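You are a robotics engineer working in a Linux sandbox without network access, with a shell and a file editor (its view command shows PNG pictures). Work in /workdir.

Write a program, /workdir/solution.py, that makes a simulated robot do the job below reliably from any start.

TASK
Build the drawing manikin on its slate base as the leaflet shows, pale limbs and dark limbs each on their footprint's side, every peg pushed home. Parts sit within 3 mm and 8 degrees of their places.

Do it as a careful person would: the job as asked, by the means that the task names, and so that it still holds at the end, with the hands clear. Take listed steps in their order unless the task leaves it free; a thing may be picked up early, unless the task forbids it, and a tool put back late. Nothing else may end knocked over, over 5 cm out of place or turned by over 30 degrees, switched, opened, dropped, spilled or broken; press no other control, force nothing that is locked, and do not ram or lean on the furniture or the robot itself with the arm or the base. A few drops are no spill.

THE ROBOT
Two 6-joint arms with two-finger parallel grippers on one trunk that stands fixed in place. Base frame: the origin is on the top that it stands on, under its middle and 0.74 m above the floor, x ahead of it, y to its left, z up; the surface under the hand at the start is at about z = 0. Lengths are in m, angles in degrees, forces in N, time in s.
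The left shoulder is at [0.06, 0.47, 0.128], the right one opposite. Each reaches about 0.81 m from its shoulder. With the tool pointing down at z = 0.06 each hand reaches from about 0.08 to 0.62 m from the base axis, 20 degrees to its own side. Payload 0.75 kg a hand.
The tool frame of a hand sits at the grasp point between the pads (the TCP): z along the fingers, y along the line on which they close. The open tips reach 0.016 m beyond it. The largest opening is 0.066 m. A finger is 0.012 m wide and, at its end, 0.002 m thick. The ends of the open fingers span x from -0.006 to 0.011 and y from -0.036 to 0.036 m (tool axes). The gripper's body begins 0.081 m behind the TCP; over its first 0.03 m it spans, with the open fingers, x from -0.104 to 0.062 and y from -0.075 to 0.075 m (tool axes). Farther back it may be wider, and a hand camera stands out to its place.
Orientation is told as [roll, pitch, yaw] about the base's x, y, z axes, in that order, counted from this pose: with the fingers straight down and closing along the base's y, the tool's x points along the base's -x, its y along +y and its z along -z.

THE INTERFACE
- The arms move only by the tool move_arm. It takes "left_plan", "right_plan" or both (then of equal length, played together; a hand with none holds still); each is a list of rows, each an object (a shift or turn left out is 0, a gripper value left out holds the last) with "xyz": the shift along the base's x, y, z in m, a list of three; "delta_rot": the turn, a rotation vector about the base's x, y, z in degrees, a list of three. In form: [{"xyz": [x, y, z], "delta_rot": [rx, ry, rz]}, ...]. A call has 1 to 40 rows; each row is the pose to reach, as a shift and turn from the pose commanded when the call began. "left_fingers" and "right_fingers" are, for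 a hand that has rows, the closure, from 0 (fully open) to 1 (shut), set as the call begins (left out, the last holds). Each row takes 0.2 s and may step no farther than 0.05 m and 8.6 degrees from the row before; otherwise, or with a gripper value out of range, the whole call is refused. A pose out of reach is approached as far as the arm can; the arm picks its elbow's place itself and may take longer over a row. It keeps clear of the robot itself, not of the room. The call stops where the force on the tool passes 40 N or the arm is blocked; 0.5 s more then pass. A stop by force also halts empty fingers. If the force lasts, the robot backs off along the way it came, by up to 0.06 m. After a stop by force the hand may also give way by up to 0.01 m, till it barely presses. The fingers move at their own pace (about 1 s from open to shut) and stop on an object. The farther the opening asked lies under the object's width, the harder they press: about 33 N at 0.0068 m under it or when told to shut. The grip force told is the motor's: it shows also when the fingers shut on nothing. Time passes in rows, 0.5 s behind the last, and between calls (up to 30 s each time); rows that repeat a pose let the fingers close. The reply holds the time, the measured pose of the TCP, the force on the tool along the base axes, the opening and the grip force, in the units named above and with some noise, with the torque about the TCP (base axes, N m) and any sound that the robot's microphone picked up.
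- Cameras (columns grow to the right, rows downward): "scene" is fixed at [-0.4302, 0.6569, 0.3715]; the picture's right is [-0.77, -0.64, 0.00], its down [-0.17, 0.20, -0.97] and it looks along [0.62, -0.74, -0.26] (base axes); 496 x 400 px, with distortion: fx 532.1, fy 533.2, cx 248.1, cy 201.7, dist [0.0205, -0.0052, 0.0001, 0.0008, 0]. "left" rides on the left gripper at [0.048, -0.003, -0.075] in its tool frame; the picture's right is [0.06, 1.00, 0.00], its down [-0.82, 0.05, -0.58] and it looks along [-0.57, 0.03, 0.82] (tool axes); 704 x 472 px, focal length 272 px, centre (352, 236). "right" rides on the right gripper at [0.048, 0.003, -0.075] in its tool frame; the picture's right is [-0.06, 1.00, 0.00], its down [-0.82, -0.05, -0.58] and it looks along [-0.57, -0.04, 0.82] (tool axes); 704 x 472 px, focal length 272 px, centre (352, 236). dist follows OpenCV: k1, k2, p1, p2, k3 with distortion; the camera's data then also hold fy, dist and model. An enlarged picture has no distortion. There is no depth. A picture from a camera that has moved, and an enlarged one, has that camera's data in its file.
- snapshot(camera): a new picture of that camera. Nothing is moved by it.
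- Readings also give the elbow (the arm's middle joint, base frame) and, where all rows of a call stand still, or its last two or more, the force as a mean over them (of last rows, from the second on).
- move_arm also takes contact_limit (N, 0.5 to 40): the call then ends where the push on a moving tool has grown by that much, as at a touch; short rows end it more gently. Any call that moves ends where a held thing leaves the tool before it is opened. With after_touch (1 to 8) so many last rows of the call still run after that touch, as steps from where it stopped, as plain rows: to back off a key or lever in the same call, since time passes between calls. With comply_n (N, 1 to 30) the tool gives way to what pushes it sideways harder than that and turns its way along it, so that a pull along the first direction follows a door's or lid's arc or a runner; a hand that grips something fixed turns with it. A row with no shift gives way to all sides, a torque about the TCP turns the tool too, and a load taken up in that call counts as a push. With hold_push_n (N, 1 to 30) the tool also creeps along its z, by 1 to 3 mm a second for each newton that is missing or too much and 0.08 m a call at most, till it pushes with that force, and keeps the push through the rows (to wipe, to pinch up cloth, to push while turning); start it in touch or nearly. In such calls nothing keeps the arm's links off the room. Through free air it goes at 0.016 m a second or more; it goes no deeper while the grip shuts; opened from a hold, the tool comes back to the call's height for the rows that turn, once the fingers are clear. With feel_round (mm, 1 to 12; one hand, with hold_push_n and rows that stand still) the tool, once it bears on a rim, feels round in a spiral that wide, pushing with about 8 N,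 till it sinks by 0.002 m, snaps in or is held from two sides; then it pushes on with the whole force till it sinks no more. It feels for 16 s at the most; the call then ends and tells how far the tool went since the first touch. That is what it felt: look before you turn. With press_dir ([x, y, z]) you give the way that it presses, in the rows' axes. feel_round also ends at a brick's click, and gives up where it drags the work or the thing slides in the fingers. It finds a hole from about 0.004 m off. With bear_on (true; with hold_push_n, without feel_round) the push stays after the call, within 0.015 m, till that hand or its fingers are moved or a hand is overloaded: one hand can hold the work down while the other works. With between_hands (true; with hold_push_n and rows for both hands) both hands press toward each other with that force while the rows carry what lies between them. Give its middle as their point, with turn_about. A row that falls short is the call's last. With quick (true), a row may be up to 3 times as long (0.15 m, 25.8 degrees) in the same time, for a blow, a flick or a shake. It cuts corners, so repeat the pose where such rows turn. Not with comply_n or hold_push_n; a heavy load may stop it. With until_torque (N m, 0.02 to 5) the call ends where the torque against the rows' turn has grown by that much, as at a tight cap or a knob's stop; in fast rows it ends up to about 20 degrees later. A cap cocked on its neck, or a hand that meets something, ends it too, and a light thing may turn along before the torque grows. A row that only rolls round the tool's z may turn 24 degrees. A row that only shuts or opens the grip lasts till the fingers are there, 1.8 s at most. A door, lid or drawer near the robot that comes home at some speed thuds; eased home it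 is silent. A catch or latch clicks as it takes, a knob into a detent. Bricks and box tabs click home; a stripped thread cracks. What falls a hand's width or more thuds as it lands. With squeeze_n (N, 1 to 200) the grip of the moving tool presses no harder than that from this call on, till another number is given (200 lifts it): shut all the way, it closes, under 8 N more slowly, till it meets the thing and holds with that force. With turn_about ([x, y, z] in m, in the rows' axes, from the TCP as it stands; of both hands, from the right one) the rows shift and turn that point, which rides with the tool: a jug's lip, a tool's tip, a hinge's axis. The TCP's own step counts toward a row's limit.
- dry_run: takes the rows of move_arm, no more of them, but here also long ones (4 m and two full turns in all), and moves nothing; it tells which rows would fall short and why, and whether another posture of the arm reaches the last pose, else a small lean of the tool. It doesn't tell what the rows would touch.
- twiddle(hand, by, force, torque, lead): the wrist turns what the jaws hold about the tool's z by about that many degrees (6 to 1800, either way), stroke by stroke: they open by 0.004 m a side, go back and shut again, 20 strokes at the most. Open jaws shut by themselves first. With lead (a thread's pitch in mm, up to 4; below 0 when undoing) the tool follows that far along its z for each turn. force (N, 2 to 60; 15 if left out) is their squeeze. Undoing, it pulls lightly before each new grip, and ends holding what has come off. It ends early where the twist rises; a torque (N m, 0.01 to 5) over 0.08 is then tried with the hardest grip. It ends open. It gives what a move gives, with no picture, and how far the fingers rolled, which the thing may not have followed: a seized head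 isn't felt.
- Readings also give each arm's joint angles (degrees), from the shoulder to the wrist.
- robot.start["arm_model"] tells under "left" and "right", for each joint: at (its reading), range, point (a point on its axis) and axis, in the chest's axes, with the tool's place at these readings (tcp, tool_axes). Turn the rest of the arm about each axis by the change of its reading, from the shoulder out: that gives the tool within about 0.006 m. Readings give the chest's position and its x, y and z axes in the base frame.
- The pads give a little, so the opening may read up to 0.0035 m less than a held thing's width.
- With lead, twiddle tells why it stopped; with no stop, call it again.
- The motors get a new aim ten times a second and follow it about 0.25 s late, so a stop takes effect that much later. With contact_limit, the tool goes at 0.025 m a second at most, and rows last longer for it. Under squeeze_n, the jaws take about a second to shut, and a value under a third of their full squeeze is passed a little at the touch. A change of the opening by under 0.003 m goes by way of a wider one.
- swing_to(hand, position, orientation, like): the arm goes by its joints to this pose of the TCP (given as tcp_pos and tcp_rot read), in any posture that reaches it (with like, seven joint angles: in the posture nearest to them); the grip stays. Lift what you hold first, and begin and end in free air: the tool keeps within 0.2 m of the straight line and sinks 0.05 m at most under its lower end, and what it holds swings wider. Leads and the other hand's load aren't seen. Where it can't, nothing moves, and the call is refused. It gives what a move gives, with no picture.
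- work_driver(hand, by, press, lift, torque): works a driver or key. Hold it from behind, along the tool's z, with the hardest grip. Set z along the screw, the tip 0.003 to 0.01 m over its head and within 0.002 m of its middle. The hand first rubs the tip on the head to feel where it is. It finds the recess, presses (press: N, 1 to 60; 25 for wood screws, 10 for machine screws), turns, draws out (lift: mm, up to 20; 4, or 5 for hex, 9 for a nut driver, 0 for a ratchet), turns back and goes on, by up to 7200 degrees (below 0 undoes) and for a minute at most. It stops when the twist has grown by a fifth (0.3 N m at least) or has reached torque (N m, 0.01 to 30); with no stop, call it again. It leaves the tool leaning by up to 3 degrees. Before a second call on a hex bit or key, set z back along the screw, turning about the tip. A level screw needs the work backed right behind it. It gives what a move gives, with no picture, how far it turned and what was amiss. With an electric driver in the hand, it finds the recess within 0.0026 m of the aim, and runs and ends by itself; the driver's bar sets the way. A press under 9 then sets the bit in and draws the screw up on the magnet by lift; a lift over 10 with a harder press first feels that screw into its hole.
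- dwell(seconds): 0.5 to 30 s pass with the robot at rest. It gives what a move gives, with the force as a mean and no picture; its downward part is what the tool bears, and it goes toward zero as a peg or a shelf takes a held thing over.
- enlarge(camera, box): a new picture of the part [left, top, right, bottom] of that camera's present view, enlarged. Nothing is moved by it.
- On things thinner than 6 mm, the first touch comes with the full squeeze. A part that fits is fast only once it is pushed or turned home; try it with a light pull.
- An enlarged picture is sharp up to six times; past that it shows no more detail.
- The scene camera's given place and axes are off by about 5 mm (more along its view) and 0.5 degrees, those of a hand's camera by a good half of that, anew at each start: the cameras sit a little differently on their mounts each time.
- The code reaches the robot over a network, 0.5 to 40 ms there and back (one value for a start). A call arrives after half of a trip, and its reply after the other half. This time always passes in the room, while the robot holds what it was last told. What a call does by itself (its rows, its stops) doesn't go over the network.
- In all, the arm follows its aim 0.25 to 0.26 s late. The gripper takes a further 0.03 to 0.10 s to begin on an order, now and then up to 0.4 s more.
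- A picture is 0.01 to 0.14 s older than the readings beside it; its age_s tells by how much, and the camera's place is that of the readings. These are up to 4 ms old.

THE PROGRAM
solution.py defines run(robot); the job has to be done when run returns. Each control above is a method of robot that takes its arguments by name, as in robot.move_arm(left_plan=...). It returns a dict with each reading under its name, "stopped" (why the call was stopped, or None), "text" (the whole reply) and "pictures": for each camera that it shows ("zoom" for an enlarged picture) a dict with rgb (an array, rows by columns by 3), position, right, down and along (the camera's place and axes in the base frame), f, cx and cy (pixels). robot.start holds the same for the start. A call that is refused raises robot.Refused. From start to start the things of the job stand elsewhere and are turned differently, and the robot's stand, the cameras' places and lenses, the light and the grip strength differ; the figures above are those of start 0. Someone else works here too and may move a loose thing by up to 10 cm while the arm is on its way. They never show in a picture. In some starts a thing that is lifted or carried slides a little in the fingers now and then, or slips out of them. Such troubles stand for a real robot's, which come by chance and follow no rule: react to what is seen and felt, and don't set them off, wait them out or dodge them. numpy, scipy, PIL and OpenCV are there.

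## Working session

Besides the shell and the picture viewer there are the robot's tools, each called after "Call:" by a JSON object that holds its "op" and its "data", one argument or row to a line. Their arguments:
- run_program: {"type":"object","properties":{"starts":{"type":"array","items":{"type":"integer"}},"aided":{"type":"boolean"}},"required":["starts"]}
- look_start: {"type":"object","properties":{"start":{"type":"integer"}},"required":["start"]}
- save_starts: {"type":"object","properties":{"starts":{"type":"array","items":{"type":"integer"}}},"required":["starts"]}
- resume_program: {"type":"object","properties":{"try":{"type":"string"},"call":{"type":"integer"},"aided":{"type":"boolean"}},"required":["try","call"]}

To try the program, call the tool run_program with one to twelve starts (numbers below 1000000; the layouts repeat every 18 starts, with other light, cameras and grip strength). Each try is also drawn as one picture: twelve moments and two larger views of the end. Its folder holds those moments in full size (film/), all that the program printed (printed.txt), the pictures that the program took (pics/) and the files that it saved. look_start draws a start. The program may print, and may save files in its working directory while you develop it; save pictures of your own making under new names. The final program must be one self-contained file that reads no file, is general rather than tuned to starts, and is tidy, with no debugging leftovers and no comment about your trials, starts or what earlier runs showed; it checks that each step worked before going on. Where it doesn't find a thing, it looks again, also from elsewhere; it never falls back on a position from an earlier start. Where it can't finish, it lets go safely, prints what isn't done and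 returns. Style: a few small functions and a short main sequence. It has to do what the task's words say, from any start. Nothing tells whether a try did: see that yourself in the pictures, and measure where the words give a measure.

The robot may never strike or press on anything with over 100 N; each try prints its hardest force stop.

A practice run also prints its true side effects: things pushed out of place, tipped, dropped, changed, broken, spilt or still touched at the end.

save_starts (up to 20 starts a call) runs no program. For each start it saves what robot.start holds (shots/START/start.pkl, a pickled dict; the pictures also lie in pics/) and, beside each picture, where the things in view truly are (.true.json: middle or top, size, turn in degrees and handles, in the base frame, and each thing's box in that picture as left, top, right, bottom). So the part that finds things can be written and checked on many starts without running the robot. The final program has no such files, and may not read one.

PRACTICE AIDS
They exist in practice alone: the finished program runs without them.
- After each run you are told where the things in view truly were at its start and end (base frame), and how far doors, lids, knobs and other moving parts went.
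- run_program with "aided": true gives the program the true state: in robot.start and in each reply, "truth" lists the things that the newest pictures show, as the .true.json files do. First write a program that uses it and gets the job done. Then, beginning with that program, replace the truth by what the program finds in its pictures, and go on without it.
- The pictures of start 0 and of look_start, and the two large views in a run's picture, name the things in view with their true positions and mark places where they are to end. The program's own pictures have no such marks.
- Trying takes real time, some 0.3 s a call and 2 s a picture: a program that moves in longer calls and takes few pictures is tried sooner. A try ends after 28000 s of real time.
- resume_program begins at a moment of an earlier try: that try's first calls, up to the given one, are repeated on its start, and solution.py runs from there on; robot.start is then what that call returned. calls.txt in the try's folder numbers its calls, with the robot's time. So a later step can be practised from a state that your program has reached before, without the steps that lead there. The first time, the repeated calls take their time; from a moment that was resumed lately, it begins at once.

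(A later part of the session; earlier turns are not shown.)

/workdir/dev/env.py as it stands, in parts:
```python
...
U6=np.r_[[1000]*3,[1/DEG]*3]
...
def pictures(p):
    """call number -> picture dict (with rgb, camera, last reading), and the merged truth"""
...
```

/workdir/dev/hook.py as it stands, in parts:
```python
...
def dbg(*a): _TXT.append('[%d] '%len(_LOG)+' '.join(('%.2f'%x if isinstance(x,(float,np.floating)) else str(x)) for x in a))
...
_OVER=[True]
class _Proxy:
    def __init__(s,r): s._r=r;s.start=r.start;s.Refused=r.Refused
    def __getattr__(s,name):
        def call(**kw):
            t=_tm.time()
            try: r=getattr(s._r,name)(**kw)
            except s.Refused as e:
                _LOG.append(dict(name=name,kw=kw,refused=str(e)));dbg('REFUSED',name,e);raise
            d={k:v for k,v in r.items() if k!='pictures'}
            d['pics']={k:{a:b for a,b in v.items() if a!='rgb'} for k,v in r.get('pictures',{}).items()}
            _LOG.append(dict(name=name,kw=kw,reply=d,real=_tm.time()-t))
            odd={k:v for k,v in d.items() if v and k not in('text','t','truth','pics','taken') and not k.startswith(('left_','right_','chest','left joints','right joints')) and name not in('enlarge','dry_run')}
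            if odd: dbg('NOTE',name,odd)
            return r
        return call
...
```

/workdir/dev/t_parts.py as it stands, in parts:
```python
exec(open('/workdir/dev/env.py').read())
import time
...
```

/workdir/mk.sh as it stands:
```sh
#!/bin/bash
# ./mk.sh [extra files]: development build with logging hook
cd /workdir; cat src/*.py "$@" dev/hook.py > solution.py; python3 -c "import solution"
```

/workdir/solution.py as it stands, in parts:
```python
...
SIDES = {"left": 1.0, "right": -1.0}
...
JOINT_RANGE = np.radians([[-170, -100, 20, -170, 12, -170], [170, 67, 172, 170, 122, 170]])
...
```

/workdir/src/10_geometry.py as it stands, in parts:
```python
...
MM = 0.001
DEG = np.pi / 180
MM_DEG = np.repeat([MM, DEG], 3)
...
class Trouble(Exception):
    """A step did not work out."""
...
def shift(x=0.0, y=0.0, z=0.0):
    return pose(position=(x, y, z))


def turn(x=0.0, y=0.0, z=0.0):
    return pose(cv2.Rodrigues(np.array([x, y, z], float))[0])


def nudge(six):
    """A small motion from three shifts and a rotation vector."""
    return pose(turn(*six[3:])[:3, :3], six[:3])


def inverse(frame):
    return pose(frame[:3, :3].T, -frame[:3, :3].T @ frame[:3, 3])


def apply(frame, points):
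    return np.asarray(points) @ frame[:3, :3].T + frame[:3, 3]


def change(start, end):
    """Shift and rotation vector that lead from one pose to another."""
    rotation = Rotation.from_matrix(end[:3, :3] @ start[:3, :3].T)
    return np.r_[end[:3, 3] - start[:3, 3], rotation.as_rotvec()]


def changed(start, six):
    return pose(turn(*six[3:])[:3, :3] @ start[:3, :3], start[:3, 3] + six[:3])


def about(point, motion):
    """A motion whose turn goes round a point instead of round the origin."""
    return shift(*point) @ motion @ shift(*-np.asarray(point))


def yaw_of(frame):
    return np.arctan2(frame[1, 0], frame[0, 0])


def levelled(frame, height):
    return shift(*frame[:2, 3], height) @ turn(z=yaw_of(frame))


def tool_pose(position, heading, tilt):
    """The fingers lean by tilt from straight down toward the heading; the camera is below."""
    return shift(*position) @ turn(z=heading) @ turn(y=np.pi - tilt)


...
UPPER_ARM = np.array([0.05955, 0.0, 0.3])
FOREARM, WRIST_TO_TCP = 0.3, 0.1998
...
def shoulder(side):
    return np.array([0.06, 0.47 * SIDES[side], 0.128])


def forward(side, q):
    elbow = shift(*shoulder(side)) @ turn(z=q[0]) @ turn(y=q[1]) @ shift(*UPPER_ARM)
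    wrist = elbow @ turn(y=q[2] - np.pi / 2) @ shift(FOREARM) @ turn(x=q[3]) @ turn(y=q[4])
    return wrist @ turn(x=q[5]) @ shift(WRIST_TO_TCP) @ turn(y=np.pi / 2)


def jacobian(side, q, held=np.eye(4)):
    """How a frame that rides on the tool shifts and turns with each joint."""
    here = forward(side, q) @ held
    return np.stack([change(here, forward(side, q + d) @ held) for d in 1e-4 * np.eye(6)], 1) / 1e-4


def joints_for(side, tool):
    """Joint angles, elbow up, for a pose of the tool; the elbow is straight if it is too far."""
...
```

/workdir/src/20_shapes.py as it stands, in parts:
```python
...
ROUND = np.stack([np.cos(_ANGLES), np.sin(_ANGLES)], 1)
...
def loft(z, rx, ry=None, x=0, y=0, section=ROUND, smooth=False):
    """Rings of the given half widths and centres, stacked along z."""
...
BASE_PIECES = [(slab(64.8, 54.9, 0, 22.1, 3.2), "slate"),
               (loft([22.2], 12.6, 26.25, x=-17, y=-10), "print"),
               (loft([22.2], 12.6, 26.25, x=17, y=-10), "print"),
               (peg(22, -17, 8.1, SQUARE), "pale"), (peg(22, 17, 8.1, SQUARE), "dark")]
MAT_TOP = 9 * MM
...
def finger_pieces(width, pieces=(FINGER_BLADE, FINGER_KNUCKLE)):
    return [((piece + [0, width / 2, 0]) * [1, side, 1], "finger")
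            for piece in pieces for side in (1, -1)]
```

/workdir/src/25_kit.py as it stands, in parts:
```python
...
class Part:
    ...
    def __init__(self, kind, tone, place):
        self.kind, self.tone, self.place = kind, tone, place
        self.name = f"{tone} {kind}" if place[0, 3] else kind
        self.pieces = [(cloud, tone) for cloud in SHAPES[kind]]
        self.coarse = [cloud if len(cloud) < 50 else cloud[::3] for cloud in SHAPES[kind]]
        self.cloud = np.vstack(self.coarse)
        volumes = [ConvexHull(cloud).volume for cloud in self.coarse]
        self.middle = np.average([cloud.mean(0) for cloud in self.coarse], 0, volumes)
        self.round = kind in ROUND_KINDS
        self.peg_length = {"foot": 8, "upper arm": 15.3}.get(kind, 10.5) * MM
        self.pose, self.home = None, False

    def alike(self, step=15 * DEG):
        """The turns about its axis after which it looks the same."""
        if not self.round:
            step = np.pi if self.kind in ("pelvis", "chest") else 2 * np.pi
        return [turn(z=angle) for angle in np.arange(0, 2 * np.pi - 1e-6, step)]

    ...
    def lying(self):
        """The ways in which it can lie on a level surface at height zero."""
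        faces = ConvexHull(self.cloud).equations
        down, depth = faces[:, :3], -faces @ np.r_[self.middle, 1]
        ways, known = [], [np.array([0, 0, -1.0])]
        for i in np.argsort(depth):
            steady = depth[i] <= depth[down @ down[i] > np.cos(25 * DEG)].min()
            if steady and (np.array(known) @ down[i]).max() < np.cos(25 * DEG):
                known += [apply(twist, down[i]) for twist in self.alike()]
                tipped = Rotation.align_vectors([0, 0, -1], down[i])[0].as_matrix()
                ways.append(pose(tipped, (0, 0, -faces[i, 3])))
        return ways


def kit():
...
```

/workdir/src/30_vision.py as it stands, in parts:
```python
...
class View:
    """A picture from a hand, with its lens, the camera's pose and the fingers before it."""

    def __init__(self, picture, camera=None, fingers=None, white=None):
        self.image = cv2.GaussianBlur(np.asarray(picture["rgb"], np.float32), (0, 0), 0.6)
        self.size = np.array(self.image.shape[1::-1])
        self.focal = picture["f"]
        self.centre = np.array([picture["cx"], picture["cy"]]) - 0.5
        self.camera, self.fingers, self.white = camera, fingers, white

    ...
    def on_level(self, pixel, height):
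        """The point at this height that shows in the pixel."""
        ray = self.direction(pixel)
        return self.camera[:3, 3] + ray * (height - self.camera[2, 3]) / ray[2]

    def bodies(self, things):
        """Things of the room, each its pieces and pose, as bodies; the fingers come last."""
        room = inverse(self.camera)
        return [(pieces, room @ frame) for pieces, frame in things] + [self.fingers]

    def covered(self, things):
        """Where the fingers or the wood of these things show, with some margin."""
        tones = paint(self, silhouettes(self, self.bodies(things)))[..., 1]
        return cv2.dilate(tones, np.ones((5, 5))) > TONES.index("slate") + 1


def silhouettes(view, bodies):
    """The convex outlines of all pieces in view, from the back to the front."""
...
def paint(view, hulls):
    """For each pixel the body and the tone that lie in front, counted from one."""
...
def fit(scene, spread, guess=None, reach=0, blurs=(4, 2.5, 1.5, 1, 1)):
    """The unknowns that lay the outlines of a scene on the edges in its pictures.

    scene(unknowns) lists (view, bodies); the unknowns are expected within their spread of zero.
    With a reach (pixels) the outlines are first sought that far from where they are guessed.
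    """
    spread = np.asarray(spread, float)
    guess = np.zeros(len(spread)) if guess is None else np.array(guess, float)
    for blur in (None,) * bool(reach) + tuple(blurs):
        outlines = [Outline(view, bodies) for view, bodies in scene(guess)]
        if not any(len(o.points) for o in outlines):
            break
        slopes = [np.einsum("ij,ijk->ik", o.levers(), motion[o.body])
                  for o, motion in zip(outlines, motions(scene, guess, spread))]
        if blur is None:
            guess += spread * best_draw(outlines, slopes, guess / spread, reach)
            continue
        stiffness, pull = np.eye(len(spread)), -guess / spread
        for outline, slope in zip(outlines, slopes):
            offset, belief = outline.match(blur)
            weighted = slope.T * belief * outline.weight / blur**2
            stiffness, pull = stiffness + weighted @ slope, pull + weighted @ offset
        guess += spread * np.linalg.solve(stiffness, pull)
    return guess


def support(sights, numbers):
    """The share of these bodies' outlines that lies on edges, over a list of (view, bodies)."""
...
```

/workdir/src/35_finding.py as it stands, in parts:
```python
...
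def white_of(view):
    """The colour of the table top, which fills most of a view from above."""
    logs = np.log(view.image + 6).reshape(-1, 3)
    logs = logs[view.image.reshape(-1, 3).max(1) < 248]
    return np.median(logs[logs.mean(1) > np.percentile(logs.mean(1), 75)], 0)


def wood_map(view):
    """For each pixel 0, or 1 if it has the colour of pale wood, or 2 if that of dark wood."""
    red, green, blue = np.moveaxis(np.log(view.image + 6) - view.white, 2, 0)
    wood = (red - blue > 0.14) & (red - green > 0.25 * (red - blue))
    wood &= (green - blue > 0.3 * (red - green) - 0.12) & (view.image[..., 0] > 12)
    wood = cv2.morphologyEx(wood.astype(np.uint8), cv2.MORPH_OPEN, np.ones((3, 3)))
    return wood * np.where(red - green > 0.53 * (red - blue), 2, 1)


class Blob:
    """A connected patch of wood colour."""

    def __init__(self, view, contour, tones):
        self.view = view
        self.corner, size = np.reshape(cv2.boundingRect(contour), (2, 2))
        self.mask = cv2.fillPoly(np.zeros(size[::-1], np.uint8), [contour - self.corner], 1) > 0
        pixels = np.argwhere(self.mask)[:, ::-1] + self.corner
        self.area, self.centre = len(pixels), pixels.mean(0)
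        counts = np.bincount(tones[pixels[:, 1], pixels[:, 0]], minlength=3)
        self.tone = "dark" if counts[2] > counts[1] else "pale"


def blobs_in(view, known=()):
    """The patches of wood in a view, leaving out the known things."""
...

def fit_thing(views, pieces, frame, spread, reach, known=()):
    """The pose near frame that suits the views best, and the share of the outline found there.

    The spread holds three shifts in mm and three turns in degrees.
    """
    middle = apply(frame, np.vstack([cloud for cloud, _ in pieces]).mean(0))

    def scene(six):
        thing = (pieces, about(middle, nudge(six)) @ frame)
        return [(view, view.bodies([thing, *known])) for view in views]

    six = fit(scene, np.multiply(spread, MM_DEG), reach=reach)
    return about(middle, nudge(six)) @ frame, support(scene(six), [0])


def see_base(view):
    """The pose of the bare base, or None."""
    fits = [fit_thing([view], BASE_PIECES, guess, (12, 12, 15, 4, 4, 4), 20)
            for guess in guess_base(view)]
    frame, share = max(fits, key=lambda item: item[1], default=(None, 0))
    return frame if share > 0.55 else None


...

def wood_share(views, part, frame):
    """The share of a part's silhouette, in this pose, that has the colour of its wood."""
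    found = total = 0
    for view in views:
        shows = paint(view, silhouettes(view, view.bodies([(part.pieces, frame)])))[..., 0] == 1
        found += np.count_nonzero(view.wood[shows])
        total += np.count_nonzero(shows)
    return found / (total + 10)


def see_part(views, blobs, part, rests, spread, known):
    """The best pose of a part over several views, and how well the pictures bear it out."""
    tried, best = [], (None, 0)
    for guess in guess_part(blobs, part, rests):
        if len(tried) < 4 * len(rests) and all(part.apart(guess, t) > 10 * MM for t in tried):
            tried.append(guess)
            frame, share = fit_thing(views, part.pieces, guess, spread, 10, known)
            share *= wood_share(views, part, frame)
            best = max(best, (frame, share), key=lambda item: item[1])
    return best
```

View /tmp/a.png

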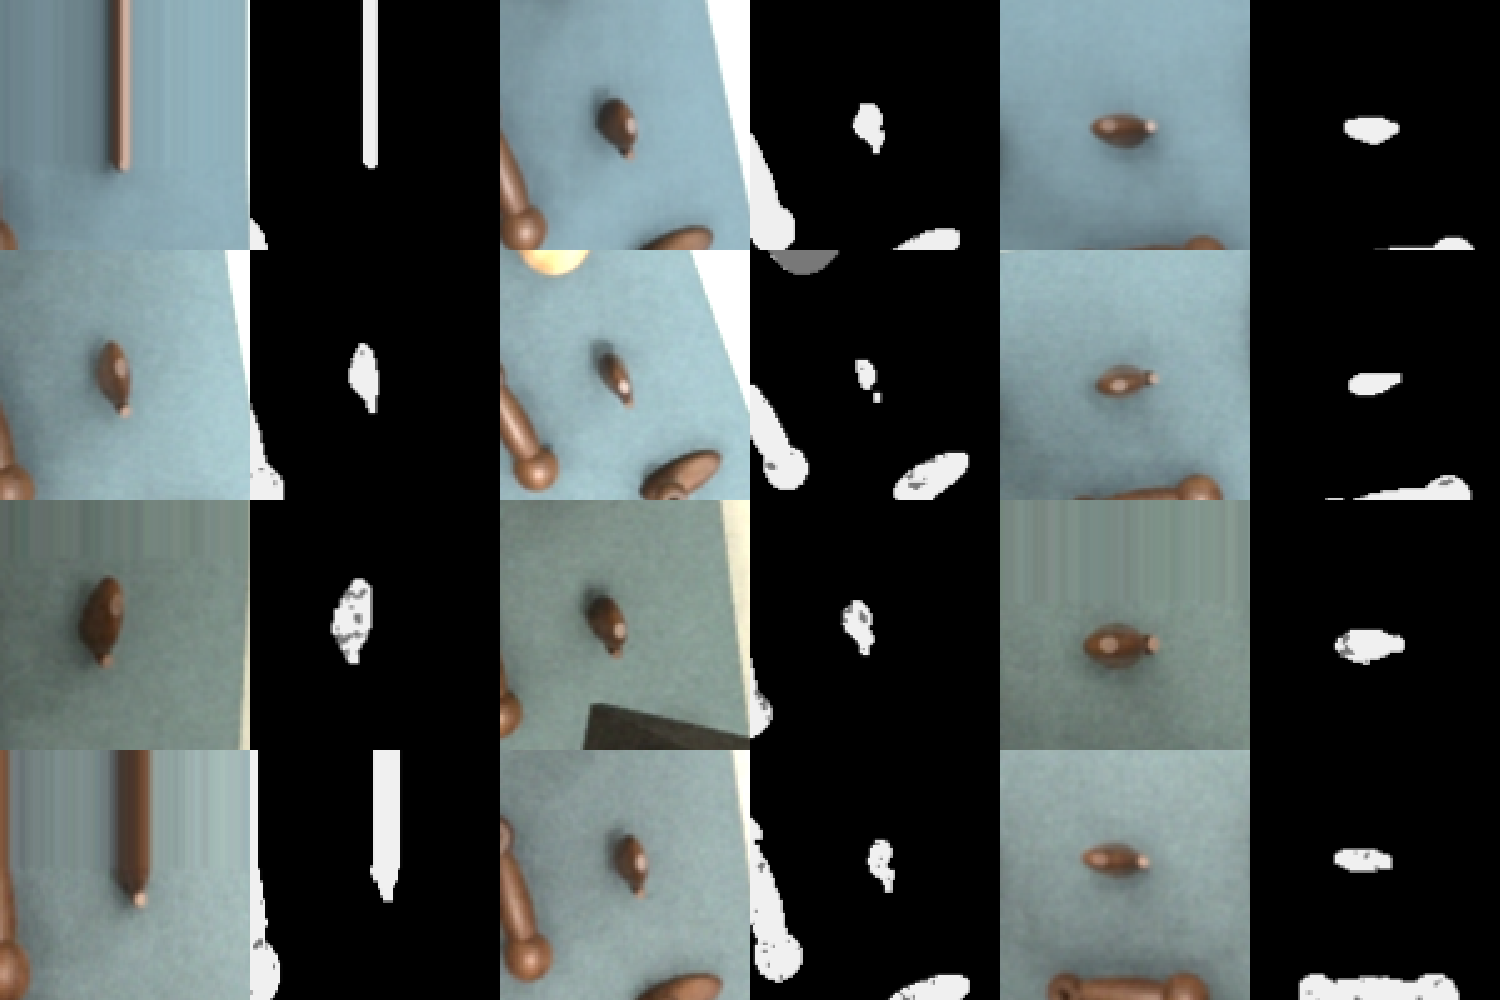

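```bash
cd /workdir && python3 - <<'E'
s=open('src/30_vision.py').read()
s=s.replace('''    """A picture from a hand, with its lens, the camera's pose and the fingers before it."""''','''    """A picture from a hand: its lens, the camera's pose and the bodies that ride with it."""''')
s=s.replace("camera=None, fingers=None, white=None","camera=None, riders=(), white=None").replace("self.camera, self.fingers, self.white = camera, fingers, white","self.camera, self.riders, self.white = camera, list(riders), white")
s=s.replace("+ [self.fingers]","+ self.riders").replace("the fingers come last","the riders come last")
open('src/30_vision.py','w').write(s)

s=open('src/35_finding.py').read()
a=s.index('def wood_map');b=s.index('class Blob')
s=s[:a]+'''def wood_map(view):
    """For each pixel 0, or 1 if it has the colour of pale wood, or 2 if that of dark wood."""
    red, green, blue = np.moveaxis(np.log(view.image + 6) - view.white, 2, 0)
    warmth = red - blue
    sure = (warmth > 0.14) & (red - green > 0.25 * warmth)
    sure &= (green - blue > 0.3 * (red - green) - 0.12) & (view.image[..., 0] > 12)
    sure = cv2.morphologyEx(sure.astype(np.uint8), cv2.MORPH_OPEN, np.ones((3, 3)))
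    # Glossy rims mirror what the wood stands on, so they need only be warmer than that.
    rim = int(view.focal / 110) * 2 + 1
    ground = cv2.erode(cv2.blur(warmth, (5, 5)), np.ones((3 * rim, 3 * rim)))
    wood = sure | (cv2.dilate(sure, np.ones((rim, rim))) & (warmth > ground + 0.2))
    darkness = cv2.blur(sure * (red - green - 0.53 * warmth), (rim, rim))
    return wood * np.where(darkness > 0, 2, 1)


'''+s[b:]
a=s.index('def fit_thing');b=s.index('def see_base')
s=s[:a]+'''def fit_thing(views, pieces, frame, spread, reach, known=(), pivot=None):
    """The pose near frame that suits the views best, and the share of the outline found there.

    The spread holds three shifts in mm and three turns in degrees, in the pivot's frame.
    """
    if pivot is None:
        pivot = shift(*apply(frame, np.vstack([cloud for cloud, _ in pieces]).mean(0)))

    def moved(six):
        return pivot @ nudge(six) @ inverse(pivot) @ frame

    def scene(six):
        return [(view, view.bodies([(pieces, moved(six)), *known])) for view in views]

    six = fit(scene, np.multiply(spread, MM_DEG), reach=reach)
    return moved(six), support(scene(six), [0])


'''+s[b:]
a=s.index('def wood_share');b=s.index('def see_part')
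s=s[:a]+'''def agreement(views, part, frame, known):
    """How well a part's silhouettes agree with the patches of wood that they lie on, 0 to 1."""
    shares, weights = [0], [20]
    for view in views:
        free = ~view.covered(known)
        shows = paint(view, silhouettes(view, view.bodies([(part.pieces, frame)])))[..., 0] == 1
        shows &= free
        patches = cv2.connectedComponents(((view.wood > 0) & free).astype(np.uint8))[1]
        touched = np.isin(patches, np.unique(patches[shows])) & (patches > 0)
        same = shows & (view.wood == (1 if part.tone == "pale" else 2))
        shares.append(same.sum() / max((shows | touched).sum(), 1))
        weights.append(shows.sum())
    return np.average(shares, weights=weights)


'''+s[b:]
s=s.replace('''            frame, share = fit_thing(views, part.pieces, guess, spread, 10, known)
            share *= wood_share(views, part, frame)
''','''            frame, share = fit_thing(views, part.pieces, guess, spread, 14)
            share = np.sqrt(share * agreement(views, part, frame, known))
''')
open('src/35_finding.py','w').write(s)

s=open('src/10_geometry.py').read()
a=s.index('def about');b=s.index('def yaw_of')
s=s[:a]+s[b:]
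open('src/10_geometry.py','w').write(s)

s=open('src/25_kit.py').read()
s=s.replace("steady = depth[i] <= depth[down @ down[i] > np.cos(25 * DEG)].min()","steady = depth[i] <= min(2.2 * depth.min(), depth[down @ down[i] > 0.9].min())")
s=s.replace("(np.array(known) @ down[i]).max() < np.cos(25 * DEG)","(np.array(known) @ down[i]).max() < 0.9")
open('src/25_kit.py','w').write(s)
E
cat > src/40_arm.py <<'E'
# ---------------------------------------------------------------- an arm and its camera

OPEN = 66 * MM
STIFFNESS = np.array([170.0, 170.0, 150.0, 80.0, 80.0, 40.0])  # of the joints, N m per radian
WIDE_BOX = [132, 0, 572, 295]  # the part of a hand's picture that the fingers leave mostly free


def read_pose(reply, side):
    rotation = Rotation.from_euler("xyz", reply[side + "_tcp_rot"], degrees=True).as_matrix()
    return pose(rotation, reply[side + "_tcp_pos"]) @ turn(y=np.pi)


def camera_pose(picture):
    axes = np.stack([picture["right"], picture["down"], picture["along"]], 1)
    return pose(Rotation.from_matrix(axes).as_matrix(), picture["position"])


def straight(start, end, step=25 * MM, angle=6 * DEG):
    """Poses along a straight line, without its start."""
    six = change(start, end)
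    count = int(max(np.linalg.norm(six[:3]) / step, np.linalg.norm(six[3:]) / angle)) + 1
    return [changed(start, six * (i + 1) / count) for i in range(count)]


def trailing(q, way):
    """By how much joints at these angles stay behind their aim, by the way that they move."""
    out = wrist_radius(q)
    sag = np.array([0, 0.19 - 2.76 * out, -0.5, 0, -0.05, 0])
    friction = np.array([0.17, 1.79 * out, 0.41, 0.22, 0.22, 0.2])
    return (sag + way * friction) * DEG


def zoom_box(lens, points, margin):
    """A box of the picture's own shape that holds these points of the camera's frame."""
    pixels = np.clip(lens.pixels(np.maximum(points, [-9, -9, 10 * MM])), 0, lens.size)
    share = np.clip(((np.ptp(pixels, axis=0) + 2 * margin) / lens.size).max(), 1 / 6, 0.95)
    half = share * lens.size / 2
    middle = np.clip((pixels.min(0) + pixels.max(0)) / 2, half, lens.size - half)
    return [int(round(edge)) for edge in (*(middle - half), *(middle + half))]


class Arm:
    """Moves in true poses: it allows for the offsets of its joints and for how they trail."""

    def __init__(self, robot, side):
        self.robot, self.side = robot, side
        self.offset, self.way = np.zeros(6), np.zeros(6)
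        self.snapped, self.white = False, None
        self.note(robot.start)
        self.command = self.goal = self.pose
        self.lens = View(robot.start["pictures"][side])
        self.mount = inverse(self.pose) @ camera_pose(robot.start["pictures"][side])

    def note(self, reply):
        self.joints = joints_for(self.side, read_pose(reply, self.side))
        self.width = reply[self.side + "_width"]
        self.snapped |= "snap" in str(reply.get("heard"))
        self.reply = reply

    @property
    def pose(self):
        return forward(self.side, self.joints + self.offset)

    def aims(self, goals, lead=0):
        """The poses to command so that the hand passes through the goals."""
        before, commands = self.joints, []
        for goal in goals:
            q = joints_for(self.side, goal) - self.offset
            moves = np.abs(q - before) > 0.04 * DEG
            self.way = np.where(moves, np.sign(q - before), self.way)
            before = np.where(moves, q, before)
            commands.append(forward(self.side, q + trailing(q, self.way) + lead))
        return commands

    def swing(self, goal):
        """Goes through free air; afterwards the commanded pose is known for certain."""
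        command, = self.aims([goal])
        angles = Rotation.from_matrix((command @ turn(y=np.pi))[:3, :3]).as_euler("xyz", True)
        posture = np.insert(np.degrees(joints_for(self.side, command)), 2, 0)
        self.note(self.robot.swing_to(hand=self.side, position=command[:3, 3].tolist(),
                                      orientation=angles.tolist(), like=posture.tolist()))
        self.command, self.goal = command, goal

    def plan(self, commands):
        steps = [change(self.command, command) for command in commands]
        return {self.side + "_plan": [
            {"xyz": step[:3].tolist(), "delta_rot": np.degrees(step[3:]).tolist()} for step in steps]}

    def send(self, commands, opening=None):
        fingers = {} if opening is None else {
            self.side + "_fingers": float(np.clip(1 - opening / OPEN, 0, 1))}
        for first in range(0, len(commands), 40):
            batch = commands[first:first + 40]
            reply = self.robot.move_arm(**self.plan(batch), **fingers)
            self.note(reply)
            if reply["stopped"]:
                self.command, self.goal = read_pose(reply, self.side), self.pose
                raise Trouble(f"the {self.side} arm stopped: {reply['stopped']}")
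            self.command = batch[-1]

    def play(self, goals, opening=None, lead=0):
        """Passes through these poses, one a row; the lead is added to the joints' aims."""
        self.send(self.aims(goals, lead), opening)
        self.goal = goals[-1]

    def go(self, *goals, step=20 * MM, opening=None):
        legs = zip((self.goal,) + goals, goals)
        path = [p for start, end in legs for p in straight(start, end, step)]
        self.play(path + path[-1:], opening)

    def grip(self, opening):
        self.send([self.command] * 6, opening)

    def relax(self):
        """Stops pressing on whatever the hand touches."""
        self.way = np.zeros(6)
        self.play([self.pose] * 2)

    def settle(self, tolerance=1.1 * MM):
        """Urges the joints on till the hand is at its goal."""
        lead = np.zeros(6)
        for _ in range(6):
            if distance(self.goal, self.pose) < tolerance:
                return
            lead += 0.5 * (joints_for(self.side, self.goal) - self.offset - self.joints)
            self.play([self.goal], lead=np.clip(lead, -0.7 * DEG, 0.7 * DEG))
        if distance(self.goal, self.pose) > 3 * tolerance:
            raise Trouble(f"the {self.side} hand does not get to its place")

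    def look(self, points=None, margin=20, box=WIDE_BOX):
        """A picture from the hand, enlarged round these points of the room if there are any."""
        camera = self.pose @ self.mount
        if points is not None:
            box = zoom_box(self.lens, apply(inverse(camera), points), margin)
        picture = self.robot.enlarge(camera=self.side, box=box)["pictures"]["zoom"]
        return View(picture, camera, [(finger_pieces(self.width), inverse(self.mount))], self.white)


E
python3 - <<'E'
s=open('/workdir/src/10_geometry.py').read()
s=s.replace('''def jacobian(''','''def wrist_radius(q):
    """How far the wrist stands out from the axis of the arm's waist."""
    return UPPER_ARM @ [np.cos(q[1]), 0, np.sin(q[1])] + FOREARM * np.sin(q[1] + q[2])


def jacobian(''')
s=s.replace('''def yaw_of(''','''def distance(one, other):
    return np.linalg.norm(one[:3, 3] - other[:3, 3])


def yaw_of(''')
open('/workdir/src/10_geometry.py','w').write(s)
E
python3 - <<'E'
import pickle,numpy as np
exec(open('/workdir/dev/env.py').read())
# does the camera pose that comes with a picture follow late slips of the arm?
P,T,D=pictures('014');M=inverse(read_pose(D['start'],'left'))@camera_pose(D['start']['pictures']['left'])
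E=np.array([change(read_pose(c['last'],'left')@M,camera_pose(c))*U6 for c in P.values() if c['cam']=='left']);print(E.mean(0),E.std(0),np.abs(E).max(0))
c=list(P.values())[3];print({k:c[k] for k in c if k not in('last','truth')})
print(D['log'][2]['reply'].keys(), D['log'][2]['reply']['text'])
E
```

```text
[-0.18  0.42 -0.27 -0.06 -0.04  0.04] [0.16 0.27 0.17 0.03 0.03 0.03] [0.45 1.04 0.62 0.11 0.08 0.11]
{'position': array([0.17, 0.14, 0.14]), 'right': array([ 0.99, -0.11, -0.01]), 'down': array([-0.07, -0.73,  0.68]), 'along': array([-0.08, -0.68, -0.73]), 'f': 708.1, 'cx': 404.1, 'cy': 430.3, 'age_s': 0.038, 'file': '/workdir/runs/014_start9/pics/020_zoom.png', 'cam': 'left'}
dict_keys(['stopped', 'text', '4.72 times; it has an f, cx and cy of its own', 'truth', 'pics']) 4.72 times; it has an f, cx and cy of its own
```

```bash
cd /workdir && python3 - <<'E'
s=open('src/40_arm.py').read()
s=s.replace('''        self.mount = inverse(self.pose) @ camera_pose(robot.start["pictures"][side])
''','''        self.told_mount = inverse(self.pose) @ camera_pose(robot.start["pictures"][side])
        self.mount = self.told_mount
''')
a=s.index('        camera = self.pose @ self.mount')
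s=s[:a]+'''        if points is not None:
            box = zoom_box(self.lens, apply(inverse(self.pose @ self.mount), points), margin)
        picture = self.robot.enlarge(camera=self.side, box=box)["pictures"]["zoom"]
        self.joints = joints_for(self.side, camera_pose(picture) @ inverse(self.told_mount))
        fingers = (finger_pieces(self.width), inverse(self.mount))
        return View(picture, self.pose @ self.mount, [fingers], self.white)


'''
open('src/40_arm.py','w').write(s)
E
cat > src/50_calibration.py <<'E'
# ---------------------------------------------------------------- calibration

WORK_SPOT = np.array([0.17, 0.0, 0.02])  # where the hands look first: between the arms, ahead
# Views of the base: turn away from the arm's plane and tilt in degrees, and distance.
CALIBRATION_VIEWS = [(0, -5, 0.24), (55, 15, 0.27), (0, 35, 0.28), (-55, 15, 0.27), (0, 28, 0.38)]


def bearing(side, point):
    return np.arctan2(*(point - shoulder(side))[1::-1])


def vantage(side, point, swerve=0.0, tilt=0.0, away=0.3):
    """A pose of the tool in which its camera has a point in plain view."""
    ahead = away * np.array([-np.sin(12 * DEG), 0, np.cos(12 * DEG)]) + [0.048, 0, -0.075]
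    return tool_pose(point, bearing(side, point) + swerve, tilt) @ shift(*-ahead)


def rest_pose(side):
    return tool_pose((0.2, 0.33 * SIDES[side], 0.25), -45 * DEG * SIDES[side], 0)


def calibrate_mount(arm):
    """Finds how the camera sits on the hand, from the outlines of the fingers."""
    views = []
    for opening in (20 * MM, OPEN):
        arm.grip(opening)
        views.append(arm.look(box=[18, 0, 686, 448]))

    def scene(six):
        return [(view, [(view.riders[0][0], inverse(arm.told_mount @ nudge(six)))])
                for view in views]

    six = fit(scene, np.multiply((3, 3, 3, 0.4, 0.4, 0.4), MM_DEG), reach=24)
    dbg('mount',six*U6,support(scene(six), [0]))
    if support(scene(six), [0]) < 0.5:
        raise Trouble(f"the {arm.side} camera does not show the fingers")
    arm.mount, arm.white = arm.told_mount @ nudge(six), white_of(views[-1])


def sight_base(arm, point, away=0.33, swerve=0.0, tilt=0.0):
    """Looks for the base round a point: the joints' readings and its pose in the tool's frame."""
    arm.go(vantage(arm.side, point, swerve, tilt, away), step=30 * MM)
    base = see_base(arm.look())
    return None if base is None else (arm, arm.joints, inverse(arm.pose) @ base)


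def solve_offsets(arms, sightings):
    """Sets the joints' offsets with which all sightings show one level base; gives that base."""
    def seen(arm, joints, base):
        return forward(arm.side, joints + arm.offset) @ base

    def misses(values):
        for arm, offset in zip(arms, values[3:].reshape(-1, 6)):
            arm.offset = offset
        base = shift(*values[:2]) @ turn(z=values[2])
        errors = [change(base, seen(*sighting)) / MM_DEG for sighting in sightings]
        return np.append(np.divide(errors, (1.5, 1.5, 1.5, 0.5, 0.5, 0.3)), values[3:] / (2.5 * DEG))

    last = seen(*sightings[-1])
    start = np.r_[last[:2, 3], yaw_of(last), np.ravel([arm.offset for arm in arms])]
    values = least_squares(misses, start, loss="soft_l1").x
    dbg('offsets',values[:2]*1000,values[2:]/DEG,np.abs(misses(values)[:-12]).max())
    if np.abs(misses(values)).max() > 5:
        raise Trouble("the views of the base do not agree")
    return shift(*values[:2]) @ turn(z=values[2])


def calibrate(arms):
    """Measures the errors of both cameras and arms on the bare base; gives the base's pose."""
    sightings = []
    for arm in arms:
        arm.offset = np.zeros(6)
        arm.swing(rest_pose(arm.side))
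    for arm in arms:
        calibrate_mount(arm)
        places = [WORK_SPOT + (x, y * SIDES[arm.side], 0)
                  for x, y in ((0, 0.05), (0, -0.04), (0, 0.14), (0.08, 0.05), (-0.07, 0.05))]
        sighting = next(filter(None, (sight_base(arm, place) for place in places)), None)
        if sighting is None:
            raise Trouble("the base is not in sight")
        sightings.append(sighting)
        base = solve_offsets(arms, sightings)
        for swerve, tilt, away in CALIBRATION_VIEWS:
            sighting = sight_base(arm, base[:3, 3], away, swerve * DEG, tilt * DEG)
            if sighting is not None:
                sightings.append(sighting)
                base = solve_offsets(arms, sightings)
        arm.go(rest_pose(arm.side), step=30 * MM)
        if sum(sighting[0] is arm for sighting in sightings) < 5:
            raise Trouble("the base showed in too few views")
    return base


E
cat > src/60_planning.py <<'E'
# ---------------------------------------------------------------- keeping clear

def box(x, y, z):
    return MM * np.array([(a, b, c) for a in x for b in y for c in z], float)


def post(x, y, radius, height, lean=0.0):
    levels = np.arange(0, height + 1, 20)
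    return loft(levels, radius, x=x + lean * levels, y=y, section=ROUND[::2])


GRIPPER_BODY = [box((-108, 64), (-76, 76), (-125, -81)), box((28, 70), (-24, 24), (-95, -64)),
                box((-45, 45), (-45, 45), (-240, -125))]
# The robot's own pole and shoulders, and the slope beyond which the leaflet may stand.
FIXTURES = np.vstack([post(0, 0, 52, 80), post(0, 0, 28, 500, -0.2),
                      post(60, 470, 98, 40), post(60, 470, 65, 160),
                      post(60, -470, 98, 40), post(60, -470, 65, 160),
                      [(0.325 + 0.55 * z, y, z) for z in np.arange(0, 0.25, 0.03)
                       for y in np.arange(-0.33, 0.3, 0.03)]])
OVER_PARTS = 0.118  # things are carried above this height


def scatter(pieces):
    """Points on and in the pieces of a shape, to stand for it as an obstacle."""
    random, points = np.random.default_rng(0), []
    for cloud, _ in pieces:
        count = int(np.ptp(cloud, axis=0).sum() / (2 * MM))
        ends = cloud[random.integers(len(cloud), size=(2, count))]
        points += [ends[0], ends[0] + random.random((count, 1)) * (ends[1] - ends[0])]
    return np.vstack(points)


class Solid:
    """Convex pieces that ride on the tool, each wrapped in a few planes."""

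    NORMALS = np.array([n / np.linalg.norm(n) for n in box(*[(-1, 0, 1)] * 3) if n.any()])

    def __init__(self, clouds):
        self.corners = np.vstack(clouds)
        self.pieces = []
        for cloud in clouds:
            normals = self.NORMALS
            if len(cloud) < 8:
                normals = np.vstack([normals, ConvexHull(cloud).equations[:, :3]])
            self.pieces.append((normals.T, (cloud @ normals.T).max(0)))

    def clearance(self, tool, points, far=30 * MM):
        local = apply(inverse(tool), points)
        local = local[((local > self.corners.min(0) - far) & (local < self.corners.max(0) + far)).all(1)]
        return min((local @ normals - bounds).max(1).min(initial=far)
                   for normals, bounds in self.pieces)

    def lowest(self, tool):
        return (self.corners @ tool[2, :3]).min() + tool[2, 3]


def hand_solid(opening, load=()):
    return Solid(GRIPPER_BODY + [cloud for cloud, _ in finger_pieces(opening)] + list(load))


def strain(q):
    """How awkward a posture is; infinite if it is beyond the arm."""
    room = np.minimum(q - JOINT_RANGE[0], JOINT_RANGE[1] - q) / DEG
    if room.min() < 0 or wrist_radius(q) < 0.06:
        return np.inf
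    tight = np.append(1 - room / 20, 2 - wrist_radius(q) / 0.06)
    return 3 * (np.maximum(tight, 0) ** 2).sum() + (q[3] / (40 * DEG)) ** 2 + (q[5] / (120 * DEG)) ** 2


def joint_path(side, postures):
    """Poses of the tool, a row apart, as the joints pass evenly through some postures."""
    for a, b in zip(postures, postures[1:]):
        rates = np.array([jacobian(side, q) @ (b - a) for q in (a, (a + b) / 2, b)])
        count = int((np.linalg.norm(rates.reshape(3, 2, 3), axis=2) / (30 * MM, 7 * DEG)).max()) + 1
        yield from (forward(side, q) for q in np.linspace(a, b, count + 1)[1:])


def route(side, start, goal, solid, obstacles):
    """A path through free air, as direct as can be found."""
    margin = min(22 * MM, *(solid.clearance(end, obstacles) - 2 * MM for end in (start, goal)))
    floor = min(OVER_PARTS, solid.lowest(start), solid.lowest(goal)) - 4 * MM
    a, b = joints_for(side, start), joints_for(side, goal)
    random = np.random.default_rng(0)
    for spread in np.linspace(0, 0.8, 400):
        vias = np.linspace(a, b, 4)[1:3] + spread * random.normal(size=(2, 6)) * (1, 1, 1, 0, 0.5, 0)
        if all(strain(q) < np.inf for q in vias) and all(
                solid.lowest(tool) > floor and solid.clearance(tool, obstacles) > margin
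                for tool in joint_path(side, [a, *vias, b])):
            dbg('route',spread,margin*1000,floor*1000)
            return list(joint_path(side, [a, *vias, b]))
    raise Trouble(f"the {side} arm finds no free way")


# ---------------------------------------------------------------- choosing a grip

# For each kind, in mm: the height on its axis at which it is gripped, how far the finger tips
# pass that point, and its width there; and whether the grip may face any way round the axis.
GRIPS = {"foot": (20.5, 4.5, 17, True), "shin": (43, 10, 22, True), "thigh": (45, 10, 27.5, True),
         "pelvis": (14, 7, 35.5, False), "chest": (36, 8, 38, False), "neck": (10, 4, 18, True),
         "head": (26, 8, 32, True), "upper arm": (9.5, 4.5, 24, False),
         "forearm": (16, 8, 17.5, True), "hand": (13, 5, 13, False)}
FINGER_TIP = MM * np.array([3.5, 0, 16.3])


class Grip:
    """A way to take a part up: which arm, and how the part then sits in its tool's frame."""

    def __init__(self, arm, part, tilt, facing):
        height, bite, width, _ = GRIPS[part.kind]
        self.arm, self.part, self.tilt = arm, part, tilt
        self.pinch = shift(*FINGER_TIP) @ shift(z=-bite * MM)
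        self.held = self.pinch @ inverse(tool_pose((0, 0, height * MM), facing, tilt))
        self.width, self.opening = width * MM, min(OPEN, (width + 22) * MM)
        self.twist = np.eye(4)

    def load(self):
        return [apply(self.held, cloud) for cloud in self.part.coarse]

    def taking(self):
        """The tool's poses at the part, just off its pin, and over all other parts."""
        at = self.part.pose @ self.twist @ inverse(self.held)
        lean = max(np.arccos(-at[2, 2]) - 15 * DEG, 0)
        outward = -at[:2, 2] / max(np.linalg.norm(at[:2, 2]), 1e-6)
        rise = max(OVER_PARTS - 16 * MM - apply(self.part.pose, self.part.cloud)[:, 2].min(), 0.02)
        off = shift(z=16 * MM) @ at
        return at, off, shift(*outward * np.tan(lean) * rise, rise) @ off

    def placing(self, seat):
        """The tool's poses with the part home, just over its peg, and standing off."""
        at = seat @ inverse(self.held)
        over = shift(z=self.part.peg_length + 10 * MM) @ at
        return at, over, shift(z=15 * MM) @ over @ shift(0, 25 * MM * SIDES[self.arm.side], -25 * MM)


def pass_cost(side, tools, solid, obstacles):
    """How awkward and how tight it is to pass through some poses."""
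    cost = max(strain(joints_for(side, tool)) for tool in tools)
    if cost == np.inf:
        return cost
    path = [tools[0]] + [p for a, b in zip(tools, tools[1:]) for p in straight(a, b)]
    clearance = min(solid.clearance(tool, obstacles) for tool in path)
    return np.inf if clearance < 3 * MM else cost + 6 * max(0, 1 - clearance / (18 * MM)) ** 2


def grips_for(arm, part, seat, obstacles):
    """The grips with which an arm can both take a part and place it, the easiest first."""
    ground = apply(part.pose, part.cloud)[:, 2].min()
    facings = [0] if part.round else np.arange(0, 360, 15 if GRIPS[part.kind][3] else 180) * DEG
    beside_seat = obstacles[np.linalg.norm(obstacles - seat[:3, 3], axis=1) > 35 * MM]
    ranked = []
    for tilt, facing in ((t * DEG, f) for t in range(0, 75, 5) for f in facings):
        grip = Grip(arm, part, tilt, facing)
        hand, laden = hand_solid(grip.opening), hand_solid(grip.opening, grip.load())
        places = [pass_cost(arm.side, grip.placing(seat @ twist), hand, beside_seat)
                  for twist in part.alike()]
        if min(places) == np.inf:
            continue
        takes = [pass_cost(arm.side, grip.taking(), laden, obstacles)
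                 if hand.lowest(grip.taking()[0]) > ground + MM else np.inf
                 for grip.twist in part.alike()]
        grip.twist, grip.seating = (part.alike()[np.argmin(costs)] for costs in (takes, places))
        liked = (10 if part.kind == "foot" else 28) * DEG
        ranked.append((min(takes) + 2 * min(places) + ((tilt - liked) / (15 * DEG)) ** 2, grip))
    dbg('costs',sorted((round(c,1),round(g.tilt/DEG)) for c,g in ranked)[:4])
    return [grip for cost, grip in sorted(ranked, key=lambda item: item[0]) if cost < np.inf]


E
cat > src/70_bench.py <<'E'
# ---------------------------------------------------------------- what is where

class Bench:
    """The arms and what they have seen of the base and the parts."""

    def __init__(self, robot):
        self.arms = [Arm(robot, side) for side in SIDES]
        self.parts = kit()
        self.base = None

    def figure(self):
        """The pieces of the base and of all that is built on it, in the base's frame."""
        return BASE_PIECES + [(apply(part.place, cloud), tone)
                              for part in self.parts if part.home for cloud, tone in part.pieces]

    def things(self, but=None):
        loose = [part for part in self.parts if part.pose is not None and part is not but]
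        return [(self.figure(), self.base)] + [(part.pieces, part.pose) for part in loose]

    def obstacles(self, but=None):
        return np.vstack([FIXTURES] + [apply(frame, scatter(pieces))
                                       for pieces, frame in self.things(but)])

    def travel(self, arm, goal, load=(), opening=None):
        """Takes a hand through free air to a pose, once the other hand is out of the way."""
        for other in self.arms:
            if other is not arm and distance(other.goal, rest_pose(other.side)) > 0.01:
                self.move(other, rest_pose(other.side))
        self.move(arm, goal, load, opening)

    def move(self, arm, goal, load=(), opening=None):
        path = route(arm.side, arm.goal, goal, hand_solid(OPEN, load), self.obstacles())
        arm.play(path + [goal], opening)

    def survey(self, arm):
        """Looks over an arm's own side of the table and notes the parts that stand there."""
        views = []
        for x, y in ((0.15, 0.13), (0.15, 0.21), (0.16, 0.29)):
            point = np.array([x, y * SIDES[arm.side], 0.02])
            self.travel(arm, vantage(arm.side, point, tilt=-5 * DEG), opening=OPEN)
            views.append(arm.look())
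        for part in self.parts:
            if part.pose is not None and part.pose[1, 3] * SIDES[arm.side] > 0:
                part.pose = None
        for part in sorted(self.parts, key=lambda part: -part.volume):
            if part.pose is None and not part.home:
                blobs = [blob for view in views for blob in blobs_in(view, self.things())
                         if view.on_level(blob.centre, 0.03)[1] * SIDES[arm.side] > 0]
                frame, belief = see_part(views, blobs, part, [shift(z=MAT_TOP)],
                                         (4, 4, 3, 0.3, 0.3, 8), self.things())
                if frame is not None: dbg('seen',part.name,belief,chk(arm,part,frame))
                if belief > 0.6:
                    part.pose = frame


E
cat > src/80_job.py <<'E'
# ---------------------------------------------------------------- taking a part

def look_at_part(bench, arm, part, spread):
    """Takes a close look at a loose part and notes its pose."""
    view = arm.look(apply(part.pose, part.cloud), 28)
    frame, share = fit_thing([view], part.pieces, part.pose, spread, 60, bench.things(but=part))
    dbg('locate',change(part.pose,frame)*U6,share,agreement([view],part,frame,bench.things(but=part)),chk(arm,part,frame))
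    if share < 0.5:
        part.pose = None
        raise Trouble(f"the {part.name} is not where it was")
    part.pose = frame


def choose_grip(bench, part):
    for arm in sorted(bench.arms, key=lambda arm: -part.pose[1, 3] * SIDES[arm.side]):
        for grip in grips_for(arm, part, bench.base @ part.place, bench.obstacles(but=part)):
            return grip
    raise Trouble(f"no grip reaches the {part.name}")


def take(bench, part):
    """Picks a part up and lifts it clear of the others."""
    grip = choose_grip(bench, part)
    arm = grip.arm
    dbg('grip',arm.side,grip.tilt/DEG,joints_for(arm.side,grip.taking()[0])/DEG,joints_for(arm.side,grip.placing(bench.base@part.place@grip.seating)[0])/DEG)
    bench.travel(arm, grip.taking()[2], opening=OPEN)
    look_at_part(bench, arm, part, (5, 5, 3, 0.2, 0.2, 4))
    arm.go(grip.taking()[1], step=15 * MM, opening=grip.opening)
    look_at_part(bench, arm, part, (2, 2, 2, 0.2, 0.2, 2))
    arm.go(grip.taking()[0], step=5 * MM)
    arm.settle()
    dbg('grasp err',change(arm.goal,arm.pose)*U6)
    arm.grip(0)
    dbg('width',arm.width*1000,grip.width*1000)
    if not -5 * MM < arm.width - grip.width < 2 * MM:
        raise Trouble(f"the fingers did not close on the {part.name} as they should")
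    grip.held = inverse(arm.pose) @ part.pose @ grip.twist
    _, off, over = grip.taking()
    arm.play(straight(arm.pose, off, 4 * MM) + straight(off, over, 15 * MM))
    part.pose = None
    grip.held = shift(y=-apply(grip.held, (0, 0, GRIPS[part.kind][0] * MM))[1]) @ grip.held
    return grip


# ---------------------------------------------------------------- setting a part on its peg

def look_at_seat(bench, grip, earlier=()):
    """Measures how the part sits in the hand, and where the figure stands; gives the view."""
    arm, part = grip.arm, grip.part
    seat = bench.base @ part.place
    lower = part.cloud[part.cloud[:, 2] < 45 * MM]
    view = arm.look(np.vstack([apply(arm.pose @ grip.held, lower), apply(seat, loft([-35, 0], 18))]))
    view.riders.append((part.pieces, inverse(arm.mount) @ grip.held))
    base, share = fit_thing([*earlier, view], bench.figure(), bench.base, (4, 4, 3, 0.3, 0.3, 0.7),
                            60, pivot=seat)
    dbg('figure',change(seat,base@part.place)*U6,share)
    if share < 0.5:
        raise Trouble("the figure is not where it was")
    bench.base = base
    view.riders.pop()
    for spread in ((1.2, 0.4, 1.2, 1.2, 1.5, 1.2), (5, 1, 5, 6, 15, 6)):
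        frame, share = fit_thing([view], part.pieces, arm.pose @ grip.held, spread, int(20 * spread[0]),
                                 [(bench.figure(), base)], arm.pose @ grip.pinch)
        dbg('held',change(inverse(grip.pinch)@grip.held@inverse(grip.held)@grip.pinch,inverse(grip.pinch)@inverse(arm.pose)@frame@inverse(grip.held)@grip.pinch)*U6,share)
        if share > 0.5:
            grip.held = inverse(arm.pose) @ frame
            view.riders.append((part.pieces, inverse(arm.mount) @ grip.held))
            return view
    raise Trouble(f"the {part.name} does not show in the hand")


def press_home(grip, seat):
    """Lowers the part onto its peg, steering it to the middle, and pushes till it snaps."""
    arm, peg_top = grip.arm, grip.part.peg_length
    arm.snapped = False
    steer, push, waited = np.zeros(6), 0.0, 0
    miss = change(seat, arm.pose @ grip.held)
    while not arm.snapped and waited < 7:
        height = miss[2]
        inside = height < peg_top - 3.5 * MM
        moves = jacobian(arm.side, arm.joints + arm.offset, grip.held)
        drop = 4 * MM if inside else np.clip((height - peg_top) / 2, 1.5 * MM, 4 * MM)
        arm.play([shift(z=max(height - drop, 0)) @ seat @ inverse(grip.held)],
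                 lead=steer - push * moves[2] / STIFFNESS)
        miss = change(seat, arm.pose @ grip.held)
        dbg('down',miss*U6,push,arm.reply[arm.side+'_contact_force'])
        if height - miss[2] < 0.5 * MM:
            push, waited = min(push + (2 if inside else 1), 12 if inside else 2), waited + 1
        if not inside:
            steer -= 0.4 * np.linalg.solve(moves, miss * (1, 1, 0, 1, 1, 1))
    return arm.snapped


def place(bench, grip):
    """Carries a part to the figure and pushes it home."""
    arm, part = grip.arm, grip.part

    def seat():
        return bench.base @ part.place @ grip.seating

    bench.base = levelled(bench.base, 0)
    bench.travel(arm, grip.placing(seat())[2], grip.load())
    for _ in range(4):
        first = look_at_seat(bench, grip)
        arm.go(grip.placing(seat())[1], step=10 * MM)
        look_at_seat(bench, grip, [first])
        if press_home(grip, seat()):
            part.home = True
            return
        lifted = shift(z=grip.placing(seat())[1][2, 3] - arm.pose[2, 3]) @ arm.pose
        arm.play(straight(arm.pose, lifted, 4 * MM))
        arm.go(grip.placing(seat())[2], step=10 * MM)
    raise Trouble(f"the {part.name} does not go home")


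def let_go(bench, grip):
    """Opens the fingers, backs away, and checks that the part stays in its place."""
    arm, part = grip.arm, grip.part
    arm.relax()
    arm.grip(grip.opening)
    arm.go(shift(z=10 * MM) @ arm.goal @ shift(z=-60 * MM), step=12 * MM)
    seat = bench.base @ part.place
    view = arm.look(apply(seat, np.vstack([part.cloud, loft([-35], 18)])))
    part.home = False
    base, s0 = fit_thing([view], bench.figure(), bench.base, (2, 2, 2, 0.3, 0.3, 0.7), 30, [(part.pieces, seat)], seat)
    seat = base @ part.place
    frame, share = fit_thing([view], part.pieces, seat, (1, 1, 1.5, 1, 1, 4), 30, [(bench.figure(), base)], seat)
    dbg('check',change(seat,frame)*U6,s0,share,final(arm,part))
    part.home = True
    arm.go(arm.goal @ shift(z=-30 * MM))


def run(robot):
    bench = Bench(robot)
    bench.base = calibrate(bench.arms)
    for arm in bench.arms[::-1]:
        bench.survey(arm)
    for part in bench.parts:
        dbg('=====',part.name)
        grip = take(bench, part)
        place(bench, grip)
        let_go(bench, grip)
    for arm in bench.arms:
        bench.move(arm, rest_pose(arm.side))
E
python3 - <<'E'
s=open('/workdir/src/25_kit.py').read()
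s=s.replace("        self.middle = np","        self.volume = sum(volumes)\n        self.middle = np")
open('/workdir/src/25_kit.py','w').write(s)
s=open('/workdir/dev/hook.py').read()
s=s.replace("class _Proxy:",'''_TR={}
def _true(name,pieces):
    t=_TR.get(name)
    if t is None: return None
    V=np.vstack([c for c,_ in pieces]);mid=(V.min(0)+V.max(0))/2;T=turn(z=t['yaw']*DEG);T[:3,3]=np.array(t['centre'])-T[:3,:3]@mid;return T,t['tilt']
def _nm(p): return ('%s manikin %s'%(p.tone,p.kind)) if p.place[0,3] else 'manikin '+p.kind
def chk(arm,p,frame):
    t=_true(_nm(p),p.pieces)
    return '' if t is None else 'vs truth %s tilt %s'%(np.round(change(t[0],frame)*U6,1),t[1])
def final(arm,p):
    t=_true(_nm(p),p.pieces);b=_true('manikin base',BASE_PIECES)
    return '' if t is None or b is None else 'TRUE %s tilt %s'%(np.round(change(p.place,inverse(b[0])@t[0])*U6,1)[[0,1,2,5]],t[1])
def _seen(truth):
    for t in truth or []:
        o=_TR.get(t['name'])
        if o and 'centre' in t and t['centre'][2]<.07 and o['centre'][2]<.07 and np.hypot(*np.subtract(t['centre'],o['centre'])[:2])>.004: dbg('MOVED',t['name'],o['centre'],t['centre'],o.get('yaw'),t.get('yaw'),t.get('tilt'))
        _TR[t['name']]=t
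class _Proxy:''')
s=s.replace("s.Refused=r.Refused\n","s.Refused=r.Refused;_seen(r.start.get('truth'))\n")
s=s.replace("            odd={","            _seen(r.get('truth'))\n            odd={")
open('/workdir/dev/hook.py','w').write(s)
E
./mk.sh
```

```text
(no output)
```

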